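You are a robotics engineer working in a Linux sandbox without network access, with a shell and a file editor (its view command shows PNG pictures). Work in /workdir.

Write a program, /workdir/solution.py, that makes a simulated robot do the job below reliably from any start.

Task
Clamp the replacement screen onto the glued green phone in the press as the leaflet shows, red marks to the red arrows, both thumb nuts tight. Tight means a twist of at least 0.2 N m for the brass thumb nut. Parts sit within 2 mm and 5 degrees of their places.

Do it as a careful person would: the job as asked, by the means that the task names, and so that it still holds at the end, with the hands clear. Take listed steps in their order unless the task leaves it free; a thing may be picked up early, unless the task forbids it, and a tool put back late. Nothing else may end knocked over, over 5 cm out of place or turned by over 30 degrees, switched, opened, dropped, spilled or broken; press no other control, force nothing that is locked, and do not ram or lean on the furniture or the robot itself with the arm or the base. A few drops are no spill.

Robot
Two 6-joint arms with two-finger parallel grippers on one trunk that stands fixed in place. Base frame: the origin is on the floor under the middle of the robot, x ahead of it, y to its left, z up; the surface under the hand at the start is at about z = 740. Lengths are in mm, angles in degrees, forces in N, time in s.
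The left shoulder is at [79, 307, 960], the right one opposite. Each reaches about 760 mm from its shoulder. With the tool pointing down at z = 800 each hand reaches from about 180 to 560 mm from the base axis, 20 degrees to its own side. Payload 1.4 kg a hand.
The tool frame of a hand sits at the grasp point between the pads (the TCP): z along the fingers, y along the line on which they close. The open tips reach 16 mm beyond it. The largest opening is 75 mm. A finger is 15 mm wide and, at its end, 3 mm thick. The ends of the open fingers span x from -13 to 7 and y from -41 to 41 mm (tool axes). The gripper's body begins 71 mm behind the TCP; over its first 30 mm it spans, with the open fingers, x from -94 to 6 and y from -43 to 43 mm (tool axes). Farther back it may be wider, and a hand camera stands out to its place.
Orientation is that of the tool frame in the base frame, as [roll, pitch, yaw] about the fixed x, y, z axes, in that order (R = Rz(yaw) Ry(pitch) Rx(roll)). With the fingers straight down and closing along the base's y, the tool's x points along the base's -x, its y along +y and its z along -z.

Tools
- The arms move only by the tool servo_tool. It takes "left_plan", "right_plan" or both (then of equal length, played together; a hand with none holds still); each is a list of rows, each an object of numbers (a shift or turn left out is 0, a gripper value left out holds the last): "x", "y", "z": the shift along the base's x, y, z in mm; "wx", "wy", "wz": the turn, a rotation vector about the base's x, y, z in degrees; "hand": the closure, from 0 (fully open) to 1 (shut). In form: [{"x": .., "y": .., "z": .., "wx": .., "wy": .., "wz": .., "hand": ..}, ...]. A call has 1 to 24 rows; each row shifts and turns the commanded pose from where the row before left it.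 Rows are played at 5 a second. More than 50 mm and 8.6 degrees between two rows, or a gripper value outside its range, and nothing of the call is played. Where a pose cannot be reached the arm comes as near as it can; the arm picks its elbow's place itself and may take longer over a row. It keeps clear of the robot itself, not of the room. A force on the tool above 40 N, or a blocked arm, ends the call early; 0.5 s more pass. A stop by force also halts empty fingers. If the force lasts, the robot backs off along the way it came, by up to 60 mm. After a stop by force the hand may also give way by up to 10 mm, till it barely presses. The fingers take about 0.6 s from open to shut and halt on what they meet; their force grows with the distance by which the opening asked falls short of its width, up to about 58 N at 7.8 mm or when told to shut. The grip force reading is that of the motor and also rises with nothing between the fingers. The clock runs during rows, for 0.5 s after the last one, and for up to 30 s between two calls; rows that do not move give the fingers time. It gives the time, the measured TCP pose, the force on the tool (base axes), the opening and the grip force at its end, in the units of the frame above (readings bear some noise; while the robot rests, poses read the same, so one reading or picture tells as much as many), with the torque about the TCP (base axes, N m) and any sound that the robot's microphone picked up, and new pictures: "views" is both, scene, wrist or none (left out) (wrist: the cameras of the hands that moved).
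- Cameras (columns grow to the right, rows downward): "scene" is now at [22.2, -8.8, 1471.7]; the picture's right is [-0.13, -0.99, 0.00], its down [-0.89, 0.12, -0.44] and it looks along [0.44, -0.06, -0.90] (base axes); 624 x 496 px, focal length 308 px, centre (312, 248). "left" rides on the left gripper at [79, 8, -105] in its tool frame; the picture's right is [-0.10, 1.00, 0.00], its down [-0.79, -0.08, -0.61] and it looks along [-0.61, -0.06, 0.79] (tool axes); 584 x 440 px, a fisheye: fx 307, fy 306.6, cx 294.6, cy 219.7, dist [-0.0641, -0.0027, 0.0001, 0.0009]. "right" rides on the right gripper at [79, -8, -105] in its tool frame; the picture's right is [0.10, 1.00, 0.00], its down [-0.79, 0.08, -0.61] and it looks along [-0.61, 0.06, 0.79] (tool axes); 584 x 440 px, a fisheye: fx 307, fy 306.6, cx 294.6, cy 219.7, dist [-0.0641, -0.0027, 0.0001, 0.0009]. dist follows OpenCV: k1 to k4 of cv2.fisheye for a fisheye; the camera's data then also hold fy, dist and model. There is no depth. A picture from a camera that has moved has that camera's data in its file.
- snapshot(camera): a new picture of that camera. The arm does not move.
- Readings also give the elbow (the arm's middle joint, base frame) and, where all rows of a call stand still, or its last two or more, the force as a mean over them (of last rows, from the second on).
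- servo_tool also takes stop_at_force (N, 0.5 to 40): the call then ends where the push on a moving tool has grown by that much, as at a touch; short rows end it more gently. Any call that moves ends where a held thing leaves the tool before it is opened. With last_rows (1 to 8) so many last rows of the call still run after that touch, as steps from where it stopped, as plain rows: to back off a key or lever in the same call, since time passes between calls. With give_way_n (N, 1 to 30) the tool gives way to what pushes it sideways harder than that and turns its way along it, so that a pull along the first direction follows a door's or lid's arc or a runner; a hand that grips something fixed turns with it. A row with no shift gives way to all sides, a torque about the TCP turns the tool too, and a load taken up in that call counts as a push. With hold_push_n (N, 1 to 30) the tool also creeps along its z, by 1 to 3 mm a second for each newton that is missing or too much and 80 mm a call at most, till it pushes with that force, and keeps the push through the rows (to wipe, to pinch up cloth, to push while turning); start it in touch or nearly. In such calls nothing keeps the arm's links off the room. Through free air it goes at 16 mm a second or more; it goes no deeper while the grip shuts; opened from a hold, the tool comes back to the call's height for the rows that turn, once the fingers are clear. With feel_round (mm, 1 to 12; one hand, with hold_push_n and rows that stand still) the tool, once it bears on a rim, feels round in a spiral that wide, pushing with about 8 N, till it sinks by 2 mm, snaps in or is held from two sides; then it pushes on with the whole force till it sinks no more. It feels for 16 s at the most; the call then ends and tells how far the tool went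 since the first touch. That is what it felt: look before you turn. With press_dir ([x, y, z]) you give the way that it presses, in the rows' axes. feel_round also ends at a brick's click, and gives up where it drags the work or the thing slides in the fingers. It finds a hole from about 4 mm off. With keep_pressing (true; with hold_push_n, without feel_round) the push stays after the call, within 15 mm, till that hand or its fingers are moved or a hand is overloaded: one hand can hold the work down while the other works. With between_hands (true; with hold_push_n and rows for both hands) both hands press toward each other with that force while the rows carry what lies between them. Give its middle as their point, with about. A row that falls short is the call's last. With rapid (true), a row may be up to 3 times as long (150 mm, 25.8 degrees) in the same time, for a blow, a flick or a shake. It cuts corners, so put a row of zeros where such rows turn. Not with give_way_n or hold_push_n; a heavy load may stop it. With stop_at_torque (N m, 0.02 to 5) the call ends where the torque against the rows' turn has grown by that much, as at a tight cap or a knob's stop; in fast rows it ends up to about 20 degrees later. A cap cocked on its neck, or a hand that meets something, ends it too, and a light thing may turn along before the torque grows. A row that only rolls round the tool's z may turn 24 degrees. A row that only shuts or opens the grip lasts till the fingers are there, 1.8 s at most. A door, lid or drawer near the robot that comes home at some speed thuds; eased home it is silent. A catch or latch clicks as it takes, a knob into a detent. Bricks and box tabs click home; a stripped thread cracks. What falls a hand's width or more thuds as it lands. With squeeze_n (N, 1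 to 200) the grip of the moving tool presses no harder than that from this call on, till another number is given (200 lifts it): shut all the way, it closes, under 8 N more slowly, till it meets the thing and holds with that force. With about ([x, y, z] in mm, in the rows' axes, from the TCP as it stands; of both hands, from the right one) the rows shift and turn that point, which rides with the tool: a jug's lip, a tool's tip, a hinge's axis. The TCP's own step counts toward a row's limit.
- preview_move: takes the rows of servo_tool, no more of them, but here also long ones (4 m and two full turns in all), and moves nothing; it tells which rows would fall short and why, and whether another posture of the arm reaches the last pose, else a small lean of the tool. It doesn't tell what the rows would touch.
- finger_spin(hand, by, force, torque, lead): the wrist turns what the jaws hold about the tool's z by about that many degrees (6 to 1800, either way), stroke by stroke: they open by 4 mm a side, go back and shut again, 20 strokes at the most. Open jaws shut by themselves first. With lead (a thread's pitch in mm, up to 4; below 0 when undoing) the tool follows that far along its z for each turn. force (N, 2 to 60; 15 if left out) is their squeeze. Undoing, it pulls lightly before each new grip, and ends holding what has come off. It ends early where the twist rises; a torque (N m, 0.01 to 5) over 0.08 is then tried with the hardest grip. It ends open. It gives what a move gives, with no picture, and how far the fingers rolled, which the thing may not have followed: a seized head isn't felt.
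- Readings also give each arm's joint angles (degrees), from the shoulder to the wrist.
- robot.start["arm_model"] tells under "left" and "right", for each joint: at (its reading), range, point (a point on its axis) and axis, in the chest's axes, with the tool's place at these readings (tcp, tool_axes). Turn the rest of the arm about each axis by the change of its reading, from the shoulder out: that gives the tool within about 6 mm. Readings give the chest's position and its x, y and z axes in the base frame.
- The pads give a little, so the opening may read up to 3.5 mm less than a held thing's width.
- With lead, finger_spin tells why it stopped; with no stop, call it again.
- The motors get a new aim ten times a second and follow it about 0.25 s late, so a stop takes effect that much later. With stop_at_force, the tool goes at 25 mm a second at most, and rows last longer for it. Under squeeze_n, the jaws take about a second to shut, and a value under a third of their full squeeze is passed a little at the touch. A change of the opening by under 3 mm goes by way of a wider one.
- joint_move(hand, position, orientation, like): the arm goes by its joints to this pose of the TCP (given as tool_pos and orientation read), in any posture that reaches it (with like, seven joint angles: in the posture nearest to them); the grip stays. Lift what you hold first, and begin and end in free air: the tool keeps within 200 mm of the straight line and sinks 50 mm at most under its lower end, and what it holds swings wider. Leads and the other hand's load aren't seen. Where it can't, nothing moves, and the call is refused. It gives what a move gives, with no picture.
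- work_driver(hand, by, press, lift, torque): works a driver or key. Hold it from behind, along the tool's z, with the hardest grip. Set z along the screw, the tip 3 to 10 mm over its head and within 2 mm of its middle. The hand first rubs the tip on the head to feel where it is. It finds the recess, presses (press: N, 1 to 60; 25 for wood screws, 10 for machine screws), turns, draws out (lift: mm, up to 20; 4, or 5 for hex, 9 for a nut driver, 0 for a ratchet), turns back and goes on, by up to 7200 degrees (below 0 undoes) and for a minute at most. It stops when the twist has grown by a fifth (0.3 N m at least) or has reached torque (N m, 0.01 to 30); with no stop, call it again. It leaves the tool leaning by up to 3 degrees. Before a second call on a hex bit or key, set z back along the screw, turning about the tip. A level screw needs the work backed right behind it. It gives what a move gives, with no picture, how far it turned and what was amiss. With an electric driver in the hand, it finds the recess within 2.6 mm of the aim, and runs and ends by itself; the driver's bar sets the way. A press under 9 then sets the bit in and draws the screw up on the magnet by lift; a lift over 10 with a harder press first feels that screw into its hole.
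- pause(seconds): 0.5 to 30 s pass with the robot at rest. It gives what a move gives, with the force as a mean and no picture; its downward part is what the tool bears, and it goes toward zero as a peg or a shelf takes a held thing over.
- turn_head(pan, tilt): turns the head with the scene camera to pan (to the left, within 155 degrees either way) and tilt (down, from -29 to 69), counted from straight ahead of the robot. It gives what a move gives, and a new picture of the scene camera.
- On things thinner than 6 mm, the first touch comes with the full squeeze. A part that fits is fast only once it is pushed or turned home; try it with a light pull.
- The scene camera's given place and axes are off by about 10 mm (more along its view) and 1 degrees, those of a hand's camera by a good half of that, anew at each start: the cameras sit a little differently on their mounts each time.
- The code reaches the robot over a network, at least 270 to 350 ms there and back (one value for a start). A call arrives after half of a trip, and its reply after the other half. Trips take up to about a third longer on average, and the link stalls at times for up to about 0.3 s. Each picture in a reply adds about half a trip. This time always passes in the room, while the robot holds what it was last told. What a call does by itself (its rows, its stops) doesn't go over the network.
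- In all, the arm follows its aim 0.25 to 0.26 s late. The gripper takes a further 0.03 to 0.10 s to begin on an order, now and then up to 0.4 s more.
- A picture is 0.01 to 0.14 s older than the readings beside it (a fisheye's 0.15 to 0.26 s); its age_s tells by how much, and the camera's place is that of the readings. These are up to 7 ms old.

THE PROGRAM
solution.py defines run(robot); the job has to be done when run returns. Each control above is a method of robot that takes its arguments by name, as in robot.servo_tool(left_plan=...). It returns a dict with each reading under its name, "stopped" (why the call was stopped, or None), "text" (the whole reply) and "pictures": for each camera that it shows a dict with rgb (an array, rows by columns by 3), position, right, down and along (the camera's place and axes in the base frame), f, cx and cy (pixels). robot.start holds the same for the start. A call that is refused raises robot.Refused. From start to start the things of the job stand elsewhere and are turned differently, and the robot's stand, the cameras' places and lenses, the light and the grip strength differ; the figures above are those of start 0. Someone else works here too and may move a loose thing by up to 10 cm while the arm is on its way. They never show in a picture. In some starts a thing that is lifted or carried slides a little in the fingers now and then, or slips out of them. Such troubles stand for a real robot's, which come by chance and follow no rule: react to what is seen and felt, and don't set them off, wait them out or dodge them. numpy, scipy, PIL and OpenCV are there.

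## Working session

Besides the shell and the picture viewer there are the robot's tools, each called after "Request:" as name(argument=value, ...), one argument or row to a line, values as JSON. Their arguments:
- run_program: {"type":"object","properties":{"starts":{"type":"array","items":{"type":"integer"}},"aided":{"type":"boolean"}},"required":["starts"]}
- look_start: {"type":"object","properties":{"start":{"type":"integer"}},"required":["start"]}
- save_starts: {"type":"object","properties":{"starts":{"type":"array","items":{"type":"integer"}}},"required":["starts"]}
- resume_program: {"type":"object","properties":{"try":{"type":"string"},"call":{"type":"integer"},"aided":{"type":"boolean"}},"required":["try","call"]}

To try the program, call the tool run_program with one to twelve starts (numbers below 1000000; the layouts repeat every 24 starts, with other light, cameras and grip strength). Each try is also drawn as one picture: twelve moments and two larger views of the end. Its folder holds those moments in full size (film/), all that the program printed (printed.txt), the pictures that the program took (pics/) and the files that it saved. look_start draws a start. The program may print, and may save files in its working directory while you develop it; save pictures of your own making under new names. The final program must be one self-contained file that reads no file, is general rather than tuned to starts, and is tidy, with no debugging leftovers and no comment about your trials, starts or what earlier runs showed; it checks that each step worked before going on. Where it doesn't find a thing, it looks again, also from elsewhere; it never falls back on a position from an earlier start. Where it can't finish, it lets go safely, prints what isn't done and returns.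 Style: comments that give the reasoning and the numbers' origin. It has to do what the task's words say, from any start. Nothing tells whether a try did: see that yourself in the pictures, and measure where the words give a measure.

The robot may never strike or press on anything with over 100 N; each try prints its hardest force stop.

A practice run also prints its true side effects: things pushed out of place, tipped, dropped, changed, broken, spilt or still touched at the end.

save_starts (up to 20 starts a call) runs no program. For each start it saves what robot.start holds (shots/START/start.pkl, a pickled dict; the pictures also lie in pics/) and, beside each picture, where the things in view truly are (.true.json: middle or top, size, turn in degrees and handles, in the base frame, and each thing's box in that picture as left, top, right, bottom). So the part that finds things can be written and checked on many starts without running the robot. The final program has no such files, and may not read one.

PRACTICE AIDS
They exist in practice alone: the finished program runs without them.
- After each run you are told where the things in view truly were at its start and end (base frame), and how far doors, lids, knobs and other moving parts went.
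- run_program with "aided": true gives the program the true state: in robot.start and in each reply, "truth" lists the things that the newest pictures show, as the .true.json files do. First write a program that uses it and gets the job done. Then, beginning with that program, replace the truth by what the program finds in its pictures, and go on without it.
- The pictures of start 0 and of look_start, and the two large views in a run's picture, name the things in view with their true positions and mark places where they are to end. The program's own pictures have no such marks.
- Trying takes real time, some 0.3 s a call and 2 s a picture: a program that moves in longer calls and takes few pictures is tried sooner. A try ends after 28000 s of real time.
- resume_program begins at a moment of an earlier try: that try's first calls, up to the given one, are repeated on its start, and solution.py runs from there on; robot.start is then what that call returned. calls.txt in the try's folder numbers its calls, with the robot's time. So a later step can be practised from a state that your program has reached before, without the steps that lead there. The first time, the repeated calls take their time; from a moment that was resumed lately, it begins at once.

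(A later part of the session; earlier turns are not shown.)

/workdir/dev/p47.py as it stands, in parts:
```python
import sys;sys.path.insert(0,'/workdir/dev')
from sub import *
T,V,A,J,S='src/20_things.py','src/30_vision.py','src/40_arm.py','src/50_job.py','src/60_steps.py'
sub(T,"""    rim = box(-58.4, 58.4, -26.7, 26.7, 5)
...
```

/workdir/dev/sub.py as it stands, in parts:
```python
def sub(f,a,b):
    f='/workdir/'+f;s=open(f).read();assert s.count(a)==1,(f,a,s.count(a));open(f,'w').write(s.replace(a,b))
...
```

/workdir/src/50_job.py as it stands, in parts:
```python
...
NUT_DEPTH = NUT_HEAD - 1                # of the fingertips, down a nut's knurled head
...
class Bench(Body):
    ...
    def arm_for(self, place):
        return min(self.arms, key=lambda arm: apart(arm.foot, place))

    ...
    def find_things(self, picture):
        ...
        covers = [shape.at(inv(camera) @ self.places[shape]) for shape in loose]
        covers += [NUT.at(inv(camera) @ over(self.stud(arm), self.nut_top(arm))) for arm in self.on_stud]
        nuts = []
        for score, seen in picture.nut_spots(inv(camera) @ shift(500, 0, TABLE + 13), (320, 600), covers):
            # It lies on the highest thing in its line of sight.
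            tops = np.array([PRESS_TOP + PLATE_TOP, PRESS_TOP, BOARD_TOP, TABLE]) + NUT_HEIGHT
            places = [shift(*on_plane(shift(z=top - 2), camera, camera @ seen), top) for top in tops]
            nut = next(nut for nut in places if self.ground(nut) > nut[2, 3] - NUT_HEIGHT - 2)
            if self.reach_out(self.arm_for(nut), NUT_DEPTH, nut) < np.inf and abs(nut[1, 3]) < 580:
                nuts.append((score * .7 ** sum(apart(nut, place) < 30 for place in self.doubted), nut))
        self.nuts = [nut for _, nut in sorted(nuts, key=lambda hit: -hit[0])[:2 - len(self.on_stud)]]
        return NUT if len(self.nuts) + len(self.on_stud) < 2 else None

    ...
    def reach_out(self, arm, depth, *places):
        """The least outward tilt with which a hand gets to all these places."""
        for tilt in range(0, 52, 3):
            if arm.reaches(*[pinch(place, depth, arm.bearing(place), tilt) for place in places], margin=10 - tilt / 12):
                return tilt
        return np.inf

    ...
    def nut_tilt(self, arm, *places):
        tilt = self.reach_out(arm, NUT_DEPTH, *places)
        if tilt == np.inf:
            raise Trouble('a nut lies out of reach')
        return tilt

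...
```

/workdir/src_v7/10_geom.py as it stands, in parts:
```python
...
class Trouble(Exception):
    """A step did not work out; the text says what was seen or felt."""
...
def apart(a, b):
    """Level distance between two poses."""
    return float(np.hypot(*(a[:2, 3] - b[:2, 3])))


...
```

```bash
cd /workdir && cat src/30_vision.py src/40_arm.py; cat dev/build.sh; cat dev/sub.py; ls src dev | head -150 | tr '\n' ' '
```

```text
# ---------------------------------------------------------------- pictures

class Fit:
    """A thing's pose in a camera's frame, how sure it is, and how well the edges agree."""

    def __init__(self, seen, information, hits, visible):
        self.seen, self.information, self.hits = seen, information, hits
        self.share = hits / max(visible, 1)


class Picture:
    def __init__(self, shot):
        self.rgb = shot['rgb'].astype('f4')
        axes = np.array([shot['right'], shot['down'], shot['along']]).T
        self.camera = pose(shot['position'], Rotation.from_matrix(axes).as_matrix())
        self.focal = np.array([shot['f'], shot.get('fy', shot['f'])])
        self.centre = np.array([shot['cx'], shot['cy']])
        self.dist = shot.get('dist')
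        # The lens blurs light, not grey values: only with the gamma undone does an edge stay put.
        self.light = 255 * (self.rgb / 255) ** 2.2
        self.hidden = np.ones(self.rgb.shape[:2], 'u1')
        self.hidden[3:-3, 3:-3] = 0
        if self.dist is not None:       # a fisheye's picture ends 300 px from its centre
            rows, columns = np.indices(self.hidden.shape)
            self.hidden[np.hypot(columns - self.centre[0], rows - self.centre[1]) > 300] = 1

    def pixels(self, points):
        """Where points given in the camera's frame lie in the picture."""
        if self.dist is None:
            return points[..., :2] / np.maximum(points[..., 2:], 1) * self.focal + self.centre
        radius = np.linalg.norm(points[..., :2], axis=-1, keepdims=True) + 1e-9
        angle = np.arctan2(radius, points[..., 2:])
        bent = angle * np.polyval([*self.dist[::-1], 1], angle ** 2)
        return points[..., :2] / radius * bent * self.focal + self.centre

    @staticmethod
    def sample(image, pixels, how=cv2.INTER_LINEAR):
        return cv2.remap(image, pixels.astype('f4'), None, how, borderMode=cv2.BORDER_REPLICATE)

    def mask(self, covers):
        """The pixels that are lost to the picture's border or to bodies (point clouds) in the way."""
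        hidden = np.zeros_like(self.hidden)
        for points in covers:
            cv2.fillConvexPoly(hidden, cv2.convexHull(self.pixels(points).round().astype('i4')), 1)
        return cv2.dilate(hidden, np.ones((5, 5), 'u1')) | self.hidden

    def edges_of(self, shape, seen):
        """A shape's edges for this view: a wall that faces the camera shows its foot as well."""
        foot = shape.points - shape.wall[:, None] * (0, 0, 1)
        facing = ((inv(seen)[:3, 3] - shape.points) * np.cross(shape.along, (0, 0, 1))).sum(1) > 0
        top_px, normal = self.normals(seen, shape.points, shape.along)
        wall_px = facing * np.abs(((self.pixels(carry(seen, foot)) - top_px) * normal).sum(1))
        # The two edges of a wall under 3 px wide blur into one, about halfway down.
        blurred = (wall_px > 0) & (wall_px < 3)
        top = np.where(blurred[:, None], (shape.points + foot) / 2, shape.points)
        both = wall_px >= 3
        weight = np.where(blurred, 1 / (1 + wall_px ** 2), np.where(both, .5, 1))
        mirrored = both & (shape.mix == BRASS)      # nothing sure parts a brass wall from its top
        return (np.r_[top, foot[both]], np.r_[shape.along, shape.along[both]],
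                np.r_[shape.mix, shape.mix[both]], np.r_[weight * ~mirrored, weight[both]])

    def normals(self, seen, points, along):
        px = self.pixels(carry(seen, points))
        d = self.pixels(carry(seen, points + .1 * along)) - px
        return px, d[:, ::-1] * (-1, 1) / (np.linalg.norm(d, axis=1, keepdims=True) + 1e-9)

    def find_edges(self, px, normal, mix, reach):
        """Along each outward normal, the offset (px) of the nearest strong step, and if there is one."""
        ticks = np.arange(-reach - 3, reach + 3.1, .5)
        line = px[:, None] + ticks[None, :, None] * normal[:, None]
        sideways = (normal[:, ::-1] * (-1, 1))[:, None]
        grey, light = np.zeros((2, len(px), len(ticks)))
        for m in set(mix):
            for aside in (-1, 0, 1):    # three lines side by side average the grain away
                spots = (line + aside * sideways)[mix == m]
                grey[mix == m] += mixed(self.sample(self.rgb, spots, cv2.INTER_CUBIC), m) / 3
                light[mix == m] += mixed(self.sample(self.rgb if m >= BRASS else self.light, spots, cv2.INTER_CUBIC), m)
        glare = (mix == GLASS) & (grey[:, 0] < -200)        # where black glass mirrors a lamp
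        grey[glare], light[glare] = -grey[glare], -light[glare]
        fall = grey[:, 4:-8] - grey[:, 8:-4]
        best = np.argmax(fall * np.exp(-.5 * (ticks[6:-6] / reach) ** 2), 1)
        rows = np.arange(len(px))
        near = best[:, None] + 6 + np.arange(-4, 5)
        slope = light[rows[:, None], near - 1] - light[rows[:, None], near + 1]
        slope = np.maximum(slope - .4 * slope.max(1, keepdims=True), 1e-9)
        found = (fall[rows, best] > 4) & (best > 0) & (best < fall.shape[1] - 1)
        return (slope * ticks[near]).sum(1) / slope.sum(1), found

    def fit(self, shape, start, expected, spread, covers=(), reaches=(6, 4, 3, 2, 2)):
        """Draws a shape's edges onto the picture's. spread: covariance of a step from `expected`."""
        hidden, prior, seen = self.mask(covers), np.linalg.inv(spread), start
        for reach in reaches:
            points, along, mix, weight = self.edges_of(shape, seen)
            px, normal = self.normals(seen, points, along)
            visible = self.sample(hidden, px[None], cv2.INTER_NEAREST)[0] == 0
            offset, found = self.find_edges(px, normal, mix, reach)
            found &= visible
            slopes = np.array([((self.pixels(carry(seen @ from_step(step), points)) - px) * normal).sum(1)
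                               for step in np.eye(6) * .01]).T / .01
            strayed, step = to_step(inv(expected) @ seen), np.zeros(6)
            for scale in np.geomspace(reach, reach / 5, 5):     # outliers lose their say by and by
                say = found * weight / (1 + ((offset - slopes @ step) / scale) ** 2)
                information = slopes.T @ (slopes * say[:, None])
                step = np.linalg.solve(information + prior, slopes.T @ (say * offset) - prior @ strayed)
            seen = seen @ from_step(step)
        hit = found & (np.abs(offset - slopes @ step) < np.where(mix == BRASS, 1.6, .8))    # hues bleed
        return Fit(seen, information, weight[hit].sum(), weight[visible].sum())

    def from_above(self, plane, half_x, half_y, cell, covers=()):
        """The picture laid flat on a plane (given in the camera's frame); columns run along its x."""
        x, y = np.meshgrid(np.arange(-half_x, half_x, cell), np.arange(-half_y, half_y, cell))
        px = self.pixels(carry(plane, np.dstack([x, y, 0 * x])))
        return (self.sample(self.rgb, px, cv2.INTER_CUBIC),
                self.sample(self.mask(covers), px, cv2.INTER_NEAREST) == 0)

    def search(self, shape, plane, reach, yaws, cell, scales=(1,), covers=()):
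        """Slides a shape's edges over a plane. Gives the best score (0 to 1) and its pose."""
        spots = {yaw: shadow(carry(turn('z', yaw), shape.points), inv(plane)[:3, 3]) for yaw in yaws}
        size = int(np.abs(list(spots.values())).max() * max(scales) / cell) + 2
        half = (np.ceil(np.array(reach) / cell) + size) * cell
        image, visible = self.from_above(plane, *half, cell, covers)
        used, slopes = sorted(set(shape.mix)), []
        for m in used:
            dy, dx = np.gradient(cv2.GaussianBlur(mixed(image, m), (0, 0), 1))
            # Above some 3 grey values a cell only the edge's direction counts, so the light doesn't.
            # Red marks are small, but show even where glass mirrors a lamp: clear ones count threefold.
            worth, faint = (3, 14) if m == RED else (1, 3)
            slopes += [(worth * d * visible / np.sqrt(dx ** 2 + dy ** 2 + faint ** 2)).astype('f4') for d in (dx, dy)]
        layer = 2 * np.searchsorted(used, shape.mix)
        best = (-1, plane)
        for scale in scales:
            for yaw in yaws:
                column, row = (spots[yaw] * scale / cell + size).round().astype(int).T
                inward = carry(turn('z', yaw + 90), shape.along)
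                pattern = np.zeros((len(slopes), 2 * size + 1, 2 * size + 1), 'f4')
                np.add.at(pattern, (layer, row, column), inward[:, 0])
                np.add.at(pattern, (layer + 1, row, column), inward[:, 1])
                scores = sum(cv2.matchTemplate(s, p, cv2.TM_CCORR) for s, p in zip(slopes, pattern))
                _, score, _, where = cv2.minMaxLoc(scores / len(layer))
                if score > best[0]:
                    seen = plane @ flat(*((np.array(where) + size) * cell - half), 0, yaw)
                    seen[:3, 3] /= scale        # what looks larger is nearer
                    best = (score, seen)
        return best

    def nut_spots(self, plane, reach, covers=()):
        """Scores and poses of nut-sized discs that are yellower or brighter than all around them."""
        cell = 1.5
        image, visible = self.from_above(plane, *reach, cell, covers)
        red, green, blue = cv2.split(cv2.GaussianBlur(image, (0, 0), 2 / cell))
        looks = np.dstack([np.maximum(green - blue, 0) * 200 / (red + 30), np.minimum(red, green) * .6])

        def shifted(by):
            return np.roll(looks, np.round(by / cell).astype(int), (0, 1))

        steps = [np.maximum(shifted(8 * way) - shifted(21 * way), 0).sum(2) for way in circle(0, 0, 1)]
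        hole = np.min([shifted(7 * way)[..., 1] for way in circle(0, 0, 1, 6)], 0) - looks[..., 1]
        # The leaflet shows nuts too, but in front of those lies paper, which is paler than the table.
        hue, light = np.median(looks[visible], 0)
        paper = cv2.blur(((looks[..., 0] < .6 * hue) & (looks[..., 1] > light)).astype('f4'), (40, 60), anchor=(34, 30))
        scores = (np.sort(steps, 0)[:3].mean(0) + np.clip(hole, -15, 15)) * (visible & (red >= blue) & (paper < .25))
        peaks = np.argwhere((scores == cv2.dilate(scores, np.ones((25, 25)))) & (scores > 20))
        return [(scores[tuple(peak)], plane @ shift(*(peak[::-1] * cell - reach))) for peak in peaks]
# ---------------------------------------------------------------- the arms
# Joints in this program's order: azimuth, shoulder, elbow, wrist pitch, wrist swing, roll.
# Link lengths and ranges are those of robot.start['arm_model'], the ranges less a margin.

UPPER_ARM, FOREARM, WRIST, HAND = 264.0, np.array([-60, 0, 245]), 74.0, np.array([44, 0, 166.3])
JOINT_LIMITS = np.array([140, 115, 165, 86.5, 80, 117])
FINGERTIP = np.array([1, 0, 15.4])      # middle of the flat tips, 11 mm long, in the tool frame
CLEAR = PRESS_TOP + STUD_TOP + 26       # a nut just set on stands 7 mm over its stud; the arm sags by 10
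# Friction lets each joint trail its aim by about this much (degrees), going up and going down.
LAGS = np.array([(.2, .7, .3, .28, .38, .35), (-.2, -1.05, -.25, -.3, -.38, -.35)])
SCATTER = .12                           # degrees by which a joint that slips stops short or beyond
FOLD = np.array([0, -.49, 1, -.51, 0, 0])       # the bend of the elbow that moves the tool least


def pinch(place, depth, yaw, tilt=0.0, lean=0.0):
    """The tool pose in which the fingertips' lowest corner is `depth` under a pose's origin. With no
    yaw the camera is on its -x side; tilt lowers the camera; lean raises one finger over the other."""
    middle = place @ shift(z=5.5 * np.sin(np.radians(tilt)) - depth)
    return middle @ turn('z', yaw) @ turn('x', lean) @ turn('y', 180 - tilt) @ shift(*-FINGERTIP)


def over(tool, height):
    return shift(z=height) @ tool


def aloft(tool):
    """A tool pose, raised so that the fingers and what they hold clear the studs."""
    return over(tool, max(0, CLEAR - carry(tool, FINGERTIP)[2]))


class Arm:
    """One arm. `joints` are the motors' readings; `offsets` is what the pictures say must be added
    to them to get the true posture; `anchor` shifts the result so that both arms and the scene camera
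    agree on where the press is. Moves are queued as rows; Body.play sends them."""

    def __init__(self, name, start):
        self.name, self.side = name, 1 if name == 'left' else -1
        self.root, self.anchor = shift(60, 300 * self.side, start['chest position'][2]), np.eye(4)
        self.rows, self.droop = [], 0.0
        # The shape in the fingers, its pose in the tool frame, and the tool's pose as it was taken.
        self.load = self.held = self.taken_at = None
        # Six joint offsets (degrees) and x, y and yaw of the thing last watched, with their covariance.
        self.belief, self.doubt, self.watched = np.zeros(9), np.diag([1, 1, 2, 4, 4, 4, 1, 1, 1.]), None
        self.aim = self.joints = self.last_learned = self.posture(start)
        self.read(start)
        self.mount = inv(self.tool) @ Picture(start['pictures'][name]).camera

    offsets = property(lambda self: self.belief[:6])
    lags = property(lambda self: LAGS + (0, self.droop, 0, 0, 0, 0))
    foot = property(lambda self: self.anchor @ self.root)
    tool = property(lambda self: self.true_tool(self.joints))
    tips = property(lambda self: self.tool @ shift(*FINGERTIP))
    camera = property(lambda self: self.tool @ self.mount)

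    def posture(self, reply):
        a = reply[self.name + '_joint angles']
        q = np.array([-self.side * a[0], a[1], a[3], a[4], self.side * (90 - a[5]), -self.side * a[6]])
        # The angles come in tenths of a degree, nearly 1 mm at the tool; its place is read finer.
        rest = reply[self.name + '_tool_pos'] - self.tool_at(q)[:3, 3]
        return q + np.linalg.pinv(self.levers(q)) @ rest

    def read(self, reply):
        q = self.posture(reply)
        # The readings scatter by up to 0.8 mm at the tool, which on a stretched arm is a degree of
        # FOLD. Within that, the elbow is taken to be where its aim and its friction leave it.
        likely, most = np.clip(self.joints, *self.aim - self.lags), .8 / np.linalg.norm(self.levers(q) @ FOLD)
        self.joints = self.goal = q + .8 * np.clip((likely - q)[2], -most, most) * FOLD
        self.opening = reply[self.name + '_gripper_width']
        self.force, self.torque = np.array(reply[self.name + '_force']), np.array(reply[self.name + '_torque'])

    def note_droop(self):
        """In free air the shoulder trails by one of its two lags; the weight that it bears shifts both."""
        excess = min((self.aim - self.joints - self.lags)[:, 1], key=abs)
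        self.droop = np.clip(self.droop + .6 * excess, -.7, .7)

    def tool_at(self, q):
        return (self.root @ turn('z', q[0]) @ shift(20) @ turn('y', q[1]) @ shift(z=UPPER_ARM)
                @ turn('y', q[2]) @ shift(*FOREARM) @ turn('y', q[3]) @ shift(z=WRIST)
                @ turn('x', q[4]) @ turn('z', q[5]) @ shift(*HAND))

    def levers(self, q):
        """How far each joint shifts the tool, in mm a degree."""
        return slopes_of(lambda q: self.tool_at(q)[:3, 3], q)

    def lowered(self, q, by):
        """The posture in which the shoulder alone has lowered the tool by so many mm."""
        return q - (0, by / self.levers(q)[2, 1], 0, 0, 0, 0)

    def true_tool(self, q):
        return self.anchor @ self.tool_at(q + self.offsets)

    def solve(self, tool):
        """The readings at which the tool truly has this pose, and the arm's length to spare (mm)."""
        hand = inv(self.foot) @ tool @ shift(*-HAND)
        azimuth = np.degrees(np.arctan2(hand[1, 3], hand[0, 3]))
        hand = shift(-20) @ turn('z', -azimuth) @ hand
        pitch, swing = np.degrees([np.arctan2(hand[0, 2], hand[2, 2]) % (2 * np.pi), np.arcsin(-hand[1, 2])])
        roll = yaw_of(turn('x', -swing) @ turn('y', -pitch) @ hand)
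        out, _, up = hand[:3, 3] - turn('y', pitch)[:3, 2] * WRIST
        span, forearm = np.hypot(out, up), np.linalg.norm(FOREARM)
        # The elbow is never quite straightened: what is too far is only pointed at.
        bend = np.arccos(np.clip((span ** 2 - UPPER_ARM ** 2 - forearm ** 2) / (2 * UPPER_ARM * forearm), -1, .988))
        shoulder = np.degrees(np.arctan2(out, up) - np.arctan2(np.sin(bend), UPPER_ARM / forearm + np.cos(bend)))
        elbow = np.degrees(bend - np.arctan2(FOREARM[0], FOREARM[2]))
        q = np.array([azimuth, shoulder, elbow, pitch - shoulder - elbow, swing, roll])
        return q - self.offsets, UPPER_ARM + forearm - span

    def reaches(self, *tools, margin=4):
        """Whether the hand gets to all these poses and over them, with so many mm of arm to spare."""
        postures = map(self.solve, [*tools, *map(aloft, tools)])
        return all(spare > margin and (np.abs(q) < JOINT_LIMITS).all() for q, spare in postures)

    def bearing(self, place):
        return direction(self.foot, place)

    def go(self, tool, pace=1.0):
        """Queues a move by the joints. pace: the share of the longest row that is allowed."""
        goal, spare = self.solve(tool)
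        if spare < -15 or (np.abs(goal) > JOINT_LIMITS + 6).any():
            raise Trouble(f'the {self.name} hand cannot reach {tool[:3, 3].round()}')
        return self.go_joints(np.clip(goal, -JOINT_LIMITS, JOINT_LIMITS), pace)

    def rise(self):
        """Straight up, gently at first."""
        tool = self.true_tool(self.goal)
        if carry(tool, FINGERTIP)[2] < CLEAR - 14:
            self.go(over(tool, 12), .2)
        return self.go(aloft(tool))

    def travel(self, tool):
        """Up, across and down to a pose; with a load at half pace, so that it is never flung."""
        self.rise().go(aloft(tool), .5 if self.load else .99)
        return self.go(tool, .3) if carry(tool, FINGERTIP)[2] < CLEAR else self

    def go_joints(self, goal, pace=1.0):
        # Each joint is aimed beyond its goal by its lag. In small moves one that has stuck with
        # more than that keeps some of the excess, and one that is to stay keeps what it has.
        gap, lag, (up, down) = goal - self.goal, self.aim - self.goal, self.lags
        if np.abs(gap).max() > 3:
            lag = np.clip(lag, down, up)
        lag = np.select([gap > .02, gap < -.02], [np.clip(lag, up, up + LAGS[0]), np.clip(lag, down + LAGS[1], down)], lag)
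        self.goal = goal
        return self.aim_at(np.clip(goal + lag, -JOINT_LIMITS - .8, JOINT_LIMITS + .8), pace)

    def aim_at(self, aim, pace):
        for count in itertools.count(1):
            ahead = np.linspace(1, 0, count + 1) ** (1 if pace >= 1 else 1.7)   # slow moves ease out
            tools = [self.tool_at(aim + share * (self.aim - aim)) for share in ahead]
            steps = np.array([np.r_[b[:3, 3] - a[:3, 3], to_step(b @ inv(a))[3:]] for a, b in zip(tools, tools[1:])])
            if (np.linalg.norm(steps.reshape(-1, 2, 3), axis=2) < np.array([49, 8.5]) * pace).all():
                break
        self.rows += [dict(zip(('x', 'y', 'z', 'wx', 'wy', 'wz'), step.tolist())) for step in steps]
        self.aim = aim
        return self

    def slacken(self):
        """Takes back what the aim lies beyond the arm's place; else any jolt makes it slip there."""
        return self.aim_at(self.joints + self.lags.mean(0), .3)

    def sink(self, by):
        """Lowers the tool by the shoulder alone. The other joints are eased, so that friction holds them."""
        goal = self.lowered(self.joints, by)
        self.goal, aim = goal, np.where(goal == self.joints, (self.aim + goal) / 2, goal + self.lags[0])
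        return self.aim_at(aim, .07)

    def wait(self, rows=1):
        self.rows += [{} for _ in range(rows)]
        return self

    def open_to(self, width, rows=1):
        """Queues an opening (mm) and so many rows for the fingers to get there."""
        self.rows.append({'hand': float(np.clip(1 - width / 75, 0, 1))})
        return self.wait(rows - 1)

    def grips(self, width):
        """Whether shut fingers have halted on a thing that wide; the pads give by up to 3.5 mm."""
        return width - 3.5 < self.opening < width + 2

    def covers(self):
        """The fingers and the gripper's body, as point clouds in the camera's frame."""
        finger = np.r_[finger_shape(self.opening).points[:64], [(-55, self.opening / 2, -67)]]
        body = np.array(outline(box(-94, 6, -50, 50), 'dark', -66, spacing=10))[:, :3]
        return [carry(inv(self.mount), cloud)
                for cloud in (finger, finger * (1, -1, 1), np.r_[body, body - (0, 0, 50)])]

    def find_mount(self, picture):
        """The camera sits some millimetres off its given place; its view of the fingers tells where."""
        fingers, given = finger_shape(self.opening), inv(self.mount)
        into_tool = step_map(self.mount)
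        spread = into_tool @ np.diag(np.square([4, 4, 10, .3, .3, .3])) @ into_tool.T
        fits = [picture.fit(fingers, shift(x, y, z) @ given, given, spread, reaches=(10, 6, 3, 2))
                for x in (-8, 0, 8) for y in (-8, 0, 8) for z in (-14, 0, 14)]
        best = max(fits, key=lambda fit: fit.hits)
        return picture.fit(fingers, best.seen, given, spread)

    def learn(self, shape, fit, height):
        """A Kalman step: a thing at rest lies level at a known height and stays where it is."""
        def miss(belief):
            seen = self.tool_at(self.joints + belief[:6]) @ self.mount @ fit.seen
            return to_step(inv(flat(*belief[6:8], height, belief[8])) @ seen)

        # The links bend with the posture: about 0.3 degrees between far ones.
        travel = np.linalg.norm((self.joints - self.last_learned) * (.3, 1, 1, 1, 1, .3))
        self.doubt[:6, :6] += np.eye(6) * min(travel / 60, 1) * .3 ** 2
        self.last_learned = self.joints
        for anew in (shape is not self.watched, True):
            belief, doubt = self.belief.copy(), self.doubt.copy()
            if anew:
                where = inv(self.anchor) @ self.camera @ fit.seen
                belief[6:] = *where[:2, 3], yaw_of(where)
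                doubt[6:], doubt[:, 6:] = 0, 0
                doubt[6:, 6:] = np.eye(3) * 1e4
            slopes, off = slopes_of(miss, belief), miss(belief)
            # Noise: half a pixel on the edges, 0.08 degrees of play in the gears, and the sizes' errors.
            noise = (np.linalg.inv(fit.information * 4 + np.eye(6) * 1e-4)
                     + slopes[:, :6] @ slopes[:, :6].T * .08 ** 2 + np.diag(np.square([.3, .3, .5, .3, .3, .15])))
            weight = np.linalg.inv(slopes @ doubt @ slopes.T + noise)
            if off @ weight @ off < 30:     # else the thing has moved, or is not lying as thought
                gain = doubt @ slopes.T @ weight
                self.belief, self.doubt, self.watched = belief - gain @ off, doubt - gain @ slopes @ doubt, shape
                return


class Body:
    """The robot: sends the arms' rows and keeps their readings up to date."""

    def __init__(self, robot):
        self.robot = robot
        self.arms = self.left, self.right = Arm('left', robot.start), Arm('right', robot.start)

    def take(self, reply):
        for arm in self.arms:
            arm.read(reply)
        return reply

    def play(self, **options):
        """Plays what is queued, both arms at once."""
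        count = max(len(arm.rows) for arm in self.arms)
        plans = {arm: arm.wait(count - len(arm.rows)).rows for arm in self.arms if arm.rows}
        for arm in plans:
            arm.rows = []
        for first in range(0, count, 24):
            rows = {arm.name + '_plan': plan[first:first + 24] for arm, plan in plans.items()}
            reply = self.take(self.robot.servo_tool(**rows, **options))
            if reply['stopped'] or 'out of reach' in reply['text']:
                self.retake_aims()
                raise Trouble(f"a move ended early ({reply['stopped'] or 'out of reach'})")

    def retake_aims(self):
        """Rows count from the commanded poses, which a stop leaves unknown; joint_move sets them anew."""
        for arm in self.arms:
            arm.aim, tool = arm.joints, arm.tool_at(arm.joints)
            angles = Rotation.from_matrix(tool[:3, :3]).as_euler('xyz', degrees=True)
            try:
                self.take(self.robot.joint_move(hand=arm.name, position=tool[:3, 3].tolist(), orientation=angles.tolist()))
            except self.robot.Refused:
                pass    # the reading is within a few millimetres of it, which settle makes up for

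    def nudge(self, arm, error):
        """Queues one correction, unless all is within its limit. error: a posture's errors over their limits."""
        arm.note_droop()
        now, slopes = error(arm.joints), slopes_of(error, arm.joints)
        if np.abs(now).max() < 1:
            return False

        def plan(used):     # each joint that moves adds its scatter, so as few as will do are moved
            moved = slopes * used
            step = np.linalg.solve(moved.T @ moved + .05 * np.eye(6), moved.T @ now)
            rest = now - moved @ step
            return (max(np.abs(rest).max(), .75), rest @ rest + np.square(moved * SCATTER).sum()), step

        step = min((plan(used) for used in itertools.product((0, 1), repeat=6) if any(used)), key=lambda plan: plan[0])[1]
        arm.go_joints(arm.joints - step)
        return True

    def settle(self, arm, tool, sideways=1.5, height=1.5, tries=6):
        """Corrects the aim, in free air, till the fingertips are within so many mm of a pose's.
        Tells whether they have come to within twice that."""
        def error(q):       # a turn about the vertical counts by what it does 60 mm away, a tilt by 30
            now = arm.true_tool(q)
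            off = np.r_[carry(now, FINGERTIP) - carry(tool, FINGERTIP), to_step(now @ inv(tool))[3:]]
            return off / (sideways, sideways, height, 2 * height, 2 * height, sideways)

        self.play()
        while tries and self.nudge(arm, error):
            arm.wait()
            self.play()
            tries -= 1
        return np.abs(error(arm.joints)).max() < 2

    def shut(self, squeeze, *arms):
        for arm in arms:
            arm.slacken().open_to(0, 3)
        self.play(squeeze_n=squeeze)

    def bear_down(self, arm, **options):
        """Lets the robot lower the tool till it pushes with 3 N; the soft wrist yields to more."""
        plan = {arm.name + '_plan': [{}] * 12}
        self.take(self.robot.servo_tool(**plan, hold_push_n=3, press_dir=[0, 0, -1], **options))
        arm.aim = arm.joints

    def picture(self, camera):
        return Picture(self.robot.snapshot(camera=camera)['pictures'][camera])

#!/bin/bash
# build.sh [state.pkl] : dev build
cd /workdir
(for f in src/[1-8]*.py; do cat $f; echo; done; cat dev/dbg.py; [ -n "$1" ] && python dev/mkstate.py $1; cat dev/${2:-e20}.py) > solution.py
python -m py_compile solution.py && python -m pyflakes solution.py 2>/dev/null | head
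def sub(f,a,b):
    f='/workdir/'+f;s=open(f).read();assert s.count(a)==1,(f,a,s.count(a));open(f,'w').write(s.replace(a,b))
def cut(f,a,b,new):
    f='/workdir/'+f;s=open(f).read();i=s.index(a);k=s.index(b,i+1) if b else len(s);open(f,'w').write(s[:i]+new+s[k:])
dev: a1.py a10.py a11.py a12.py a13.py a14.py a15.py a16.py a17.py a18.py a19.py a2.py a20.py a21.py a22.py a23.py a24.py a25.py a26.py a27.py a28.py a29.py a3.py a30.py a31.py a32.py a33.py a34.py a35.py a36.py a37.py a38.py a39.py a4.py a40.py a41.py a42.py a43.py a44.py a45.py a46.py a47.py a48.py a49.py a5.py a50.py a51.py a52.py a53.py a54.py a55.py a56.py a6.py a7.py a8.py a9.py ba.py base.py build.sh dbg.py e1.py e10.py e11.py e12.py e13.py e14.py e2.py e20.py e21.py e22.py e23.py e24.py e25.py e26.py e3.py e4.py e5.py e6.py e7.py e8.py e9.py ed1.py ed2.py ed3.py ed4.py ed5.py ed6.py fake.py k1.py k2.py k3.py kin.py l2.sh lg.sh lib.py low.py mk25.py mk26.py mkstate.py mont.py nl.sh ov.py p30.py p31.py p32.py p33.py p34.py p35.py p36.py p37.py p38.py p39.py p40.py p41.py p42.py p43.py p44.py p45.py p46.py p47.py press0.pkl res.py show.py st.py sub.py surveys.pkl tb.sh vis0.py vis1.py  src: 10_geom.py 20_things.py 30_vision.py 40_arm.py 50_job.py 60_steps.py 70_run.py 
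```

```bash
cd /workdir && grep -n "580" -B3 -A3 src_v7/50_job.py; cat dev/a55.py; cat dev/a56.py; cat dev/e20.py; cat dev/dbg.py
```

```text
105-        covers = [shape.at(inv(camera) @ self.places[shape]) for shape in loose]
106-        covers += [NUT.at(inv(camera) @ over(self.stud(arm), self.nut_top(arm))) for arm in self.on_stud]
107-        spots = [camera @ seen for _, seen in picture.nut_spots(inv(camera) @ shift(500, 0, TABLE + 13), (320, 600), covers)]
108:        spots = [spot for spot in spots if apart(self.arm_for(spot).foot, spot) < 740 and abs(spot[1, 3]) < 580]
109-        self.nuts = []
110-        for spot in spots[:2 - len(self.on_stud)]:      # it lies on the highest thing in its line of sight
111-            tops = np.array([PRESS_TOP + PLATE_TOP, PRESS_TOP, BOARD_TOP, TABLE]) + NUT_HEIGHT
import sys;sys.path.insert(0,'dev')
from a50 import *
import re
from multiprocessing import Pool
def one(d):
    r=A();r.start=pickle.load(open('shots/0/start.pkl','rb'));j=Job(r);s=int(d.split('start')[1]);T=json.load(open(f'shots/{s%24}/pics/000_scene.true.json'))['things']
    p=scene(sorted(glob.glob(d+'/pics/*scene.png'))[1]);T=truth(s%24)
    m=j.find_things(p);off=j.places[PRESS][:2,3]-PRESSXY[s%24]
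    o=[(int(np.hypot(*(j.places[k][:2,3]-off-T[k.name]['centre'][:2]))),int(wrap(yaw_of(j.places[k])-T[k.name]['yaw']))) for k in PARTS if k.name in T]
    l=[l for l in open(d+'/log.txt') if 'TRUTH survey' in l][0];N=np.array(re.findall(r'nut (-?\d+),(-?\d+)',l),float)
    cov=[sh.at(inv(p.camera)@j.places[sh]) for sh in PARTS]
    sp=sorted([(int(sc),int(np.linalg.norm(N+off-(p.camera@x)[:2,3],axis=1).min())) for sc,x in p.nut_spots(inv(p.camera)@shift(500,0,753),(320,600),cov) if j.reach_out(j.arm_for(p.camera@x),8,p.camera@x)<99])[::-1]
    return s,m and m.name,int(yaw_of(j.places[PRESS])),np.abs(o).max(0).tolist(),sp[:4]
if __name__=='__main__':
  with Pool(2) as P:
    for x in P.imap(one,sorted(glob.glob('runs/04[67]*'))): print(*x)
import sys;sys.path.insert(0,'dev')
from a50 import *
r=A();r.start=pickle.load(open('shots/0/start.pkl','rb'));j=Job(r)
P=[scene(f) for f in sorted(glob.glob('runs/047_start58/pics/*scene.png'))[1:9]]+[Picture(pickle.load(open(glob.glob('runs/01[67]_start34/survey.pkl')[0],'rb'))['pictures']['scene'])]
for p in P:
    print([(int(sc),*(p.camera@x)[:2,3].round().tolist(),j.reach_out(j.arm_for(p.camera@x),8,p.camera@x)) for sc,x in p.nut_spots(inv(p.camera)@shift(500,0,753),(320,600)) if abs((p.camera@x)[1,3])<580])
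print([(d,j.reach_out(j.right,8,shift(60+d,-300,755))) for d in range(660,770,10)])
_run=run
_work=Job.work
def _w(self):
    import traceback,sys
    if 'STATE' in globals() and not self.tuned: restore(self,STATE)
    try: _work(self)
    except Trouble as t: print('TROUBLE call',_N[0],t,'|',' '.join(f.name for f in traceback.extract_tb(sys.exc_info()[2]) if len(f.name)>2));_TR.append(str(t));self.setbacks+=25*(_TR.count(str(t))>=4);raise
Job.work=_w;_TR=[]
def run(robot):
    def body(r):
        _run(r);r.snapshot(camera='scene');print('END',r.last['clock'],'calls',_N[0])
    logged(body)(robot)
    print(_TR,[l for l in open('log.txt') if l.startswith(('The screen is','Not done','END'))])
# ---- development hooks
import pickle
np.set_printoptions(precision=2,suppress=True,linewidth=170)
_ORDER=[];_LOG=[];_N=[0]
def _note(self,arm,picture,shape,guess,fit,score):
    print(f'  see#{picture.n} {arm.name[0]} {shape.name} score {score:.2f} share {fit.share:.2f} hits {fit.hits:.0f} at',to_step(arm.camera@fit.seen),'vs guess',to_step(inv(guess)@arm.camera@fit.seen),'off',arm.offsets)
    _LOG.append(dict(n=picture.n,arm=arm.name,shape=shape.name,seen=fit.seen,info=fit.information,joints=arm.joints,mount=arm.mount,opening=arm.opening,guess=guess,camera=arm.camera,share=fit.share))
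    pickle.dump(_LOG,open('log.pkl','wb'))
Job.note=_note
_pic=Body.picture
def _picture(self,camera):
    p=_pic(self,camera);p.n=_N[0];return p
Body.picture=_picture
class Spy:
    def __init__(s,r):
        s._r=r;s.last={};s.start=r.start;s.Refused=r.Refused
        if not {'left','right'}<=set(r.start.get('pictures') or {}):
            s.start=s.pause(seconds=.5);s.start['pictures']={c:s.snapshot(camera=c)['pictures'][c] for c in ('left','right')}
    def __getattr__(s,k):
        f=getattr(s._r,k)
        def g(**kw):
            _N[0]+=1;r=f(**kw);s.last={**getattr(s,'last',{}),**r}
            if r.get('pictures'): _ORDER.extend([_N[0]]*len(r['pictures']));pickle.dump(_ORDER,open('order.pkl','wb'))
            extra=[l for l in r.get('text','').split('\n') if l and not l.startswith(('left_','right_','clock','chest','head pan')) and 'joints allow' not in l]
            if k!='snapshot' and (extra or r.get('stopped')): print(f'  !call {_N[0]} {k}',r.get('stopped'),extra)
            return r
        return g
_settle=Body.settle
def _st(self,arm,tool,*a,**k):
    n=_N[0];ok=_settle(self,arm,tool,*a,**k)
    print(f'  settle in {_N[0]-n} calls, to call {_N[0]}',np.r_[arm.tips[:3,3]-carry(tool,FINGERTIP),to_step(arm.tool@inv(tool))[3:]])
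    return ok
Body.settle=_st
_nudge=Body.nudge
def _nd(self,arm,error):
    if error.__qualname__.startswith('Body'): print('    nudge',error(arm.joints),arm.joints,arm.aim-arm.joints,round(arm.droop,2))
    return _nudge(self,arm,error)
Body.nudge=_nd
def tr(j,tag=''):
    T=j.robot.last.get('truth') or []
    if T: print('  TRUTH',tag,'; '.join('%s %s %d t%d'%(t['name'].split()[-1] if 'board' not in t['name'] else t['name'][:5],','.join('%d'%v for v in t['centre']),t['yaw'],t['tilt']) for t in T if 'leaflet' not in t['name']))
def save(j,name):
    pickle.dump(dict(arms=[(a.belief,a.doubt,a.mount,a.anchor) for a in j.arms],places={k.name:v for k,v in j.places.items()},stack={k.name:v for k,v in j.stack.items()},homes={k.name:v for k,v in j.homes.items()},fumbled=j.fumbled,nuts=j.nuts,on_stud={a.name:v for a,v in j.on_stud.items()},friction={a.name:v for a,v in j.friction.items()},clamped=j.clamped,loads=[(a.load and a.load.name,a.held,a.taken_at) for a in j.arms]),open(name+'.pkl','wb'))
def restore(j,S):
    SH={v.name:v for v in globals().values() if isinstance(v,Shape)}
    for a,s in zip(j.arms,S['arms']): a.belief,a.doubt,a.mount,a.anchor=s
    j.retake_aims();j.tuned=True;j.fumbled=S.get('fumbled',1);S.setdefault('homes',{'press':S.get('home')})
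    for k in ('places','stack','homes'): setattr(j,k,{SH[n]:v for n,v in S[k].items()})
    j.friction.update({getattr(j,n):v for n,v in S.get('friction',{}).items()});j.clamped=S.get('clamped',False)
    for a,s in zip(j.arms,S.get('loads',[])): a.load,a.held,a.taken_at=SH.get(s[0]),s[1],s[2]
    j.nuts=S['nuts'];j.on_stud={getattr(j,n):S['on_stud'][n] for n in S['on_stud']}
def _wrap(name):
    f=getattr(Job,name)
    def g(self,*a,**k):
        print('==',name,[getattr(x,'name',None) or (x[:3,3].round().tolist() if hasattr(x,'shape') and x.shape==(4,4) else x) for x in a],'call',_N[0],'t',getattr(self.robot,'last',{}).get('clock'))
        if name in ('lay','put_nut_on','clamp','tidy_up','free_hands') and self.tuned: save(self,'s%d'%_N[0])
        try: return f(self,*a,**k)
        finally: tr(self,name)
    setattr(Job,name,g)
for _k in ('orient','survey','slide_press','slide_board','shelve_nut','pick_nut','pick_part','place_part','inspect','put_nut_on','spin_nut','tighten_nut','tidy_up','set_down','put_back','lay','clamp','free_hands','tip_nut_over','hub_is_up','turn_nut_over'): _wrap(_k)
def logged(body):
    def run(robot):
        import sys,traceback
        out=sys.stdout;sys.stdout=open('log.txt','w',buffering=1);msg='ok'
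        try: body(Spy(robot))
        except Exception as e: traceback.print_exc(file=sys.stdout);msg='FAIL '+repr(e)[:200]
        sys.stdout=out;print(msg)
    return run
```

```bash
cd /workdir && cat > dev/p48.py <<'E'
import sys;sys.path.insert(0,'/workdir/dev')
from sub import *
sub('src/50_job.py',"""            if self.reach_out(self.arm_for(nut), NUT_DEPTH, nut) < np.inf and abs(nut[1, 3]) < 580:
                nuts.append((score * .7 ** sum(apart(nut, place) < 30 for place in self.doubted), nut))
""","""            # A hand reaches about 700 mm from its arm's foot, and this camera errs by up to 60 out there.
            away = apart(self.arm_for(nut).foot, nut)
            doubts = (away > 700) + sum(apart(nut, place) < 30 for place in self.doubted)
            if away < 760 and abs(nut[1, 3]) < 580:
                nuts.append((score * .7 ** doubts, nut))
""")
sub('src/50_job.py',"""        if tilt == np.inf:
            raise Trouble('a nut lies out of reach')""","""        if tilt == np.inf:
            self.doubted += places
            raise Trouble('a nut lies out of reach')""")
E
python dev/p48.py && dev/build.sh && sed -i 's/return s,m and m.name,int(yaw_of(j.places\[PRESS\])),np.abs(o).max(0).tolist(),sp\[:4\]/return s,m and m.name,int(yaw_of(j.places[PRESS])),np.abs(o).max(0).tolist(),[int(np.linalg.norm(N+off-n[:2,3],axis=1).min()) for n in j.nuts],sp[:4]/' dev/a55.py && time python dev/a55.py
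```

```text
18 None -90 [5, 1] [1, 1] [(72, 1), (60, 3)]
19 None -88 [11, 1] [7, 5] [(88, 7), (50, 5)]
20 None -89 [13, 1] [3, 7] [(87, 3), (54, 7)]
21 None -90 [10, 1] [5, 5] [(76, 8), (52, 5)]
22 None -91 [4, 1] [5, 6] [(97, 6), (97, 5)]
23 None -90 [1, 1] [1, 1] [(81, 1), (56, 1), (35, 453)]
48 None -90 [10, 1] [2, 10] [(111, 2), (63, 15)]
52 None -90 [10, 1] [8, 3] [(85, 8), (47, 4), (22, 470), (21, 189)]
53 None -90 [5, 1] [4, 6] [(98, 4), (58, 6)]
54 None -90 [11, 1] [4, 1] [(84, 4), (60, 1)]
55 None -89 [6, 1] [4, 6] [(95, 4), (63, 6)]
9 None -89 [4, 1] [2, 6] [(95, 2), (62, 11)]
49 None -89 [9, 1] [4, 4] [(93, 4), (67, 4), (37, 172)]
50 None -89 [7, 1] [3, 6] [(80, 3), (65, 6), (24, 232)]
51 None -90 [4, 1] [1, 4] [(82, 1), (57, 4)]
54 None -91 [11, 1] [4, 1] [(84, 4), (58, 1)]
56 None -91 [11, 3] [7, 7] [(103, 7), (59, 7)]
57 None -91 [6, 1] [8, 3] [(65, 11), (48, 3), (27, 194)]
58 None -91 [3, 1] [1, 2] [(55, 1)]
59 None -90 [6, 2] [2, 6] [(100, 2), (46, 6)]
60 None -91 [11, 0] [6, 8] [(56, 6), (48, 8)]
61 None -90 [6, 2] [2, 0] [(83, 2), (59, 0)]
62 None -90 [16, 2] [6, 11] [(105, 6), (80, 11)]
63 None -89 [8, 1] [8, 5] [(71, 8), (64, 5)]
real	2m36.342s
user	5m7.292s
sys	0m1.666s
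```

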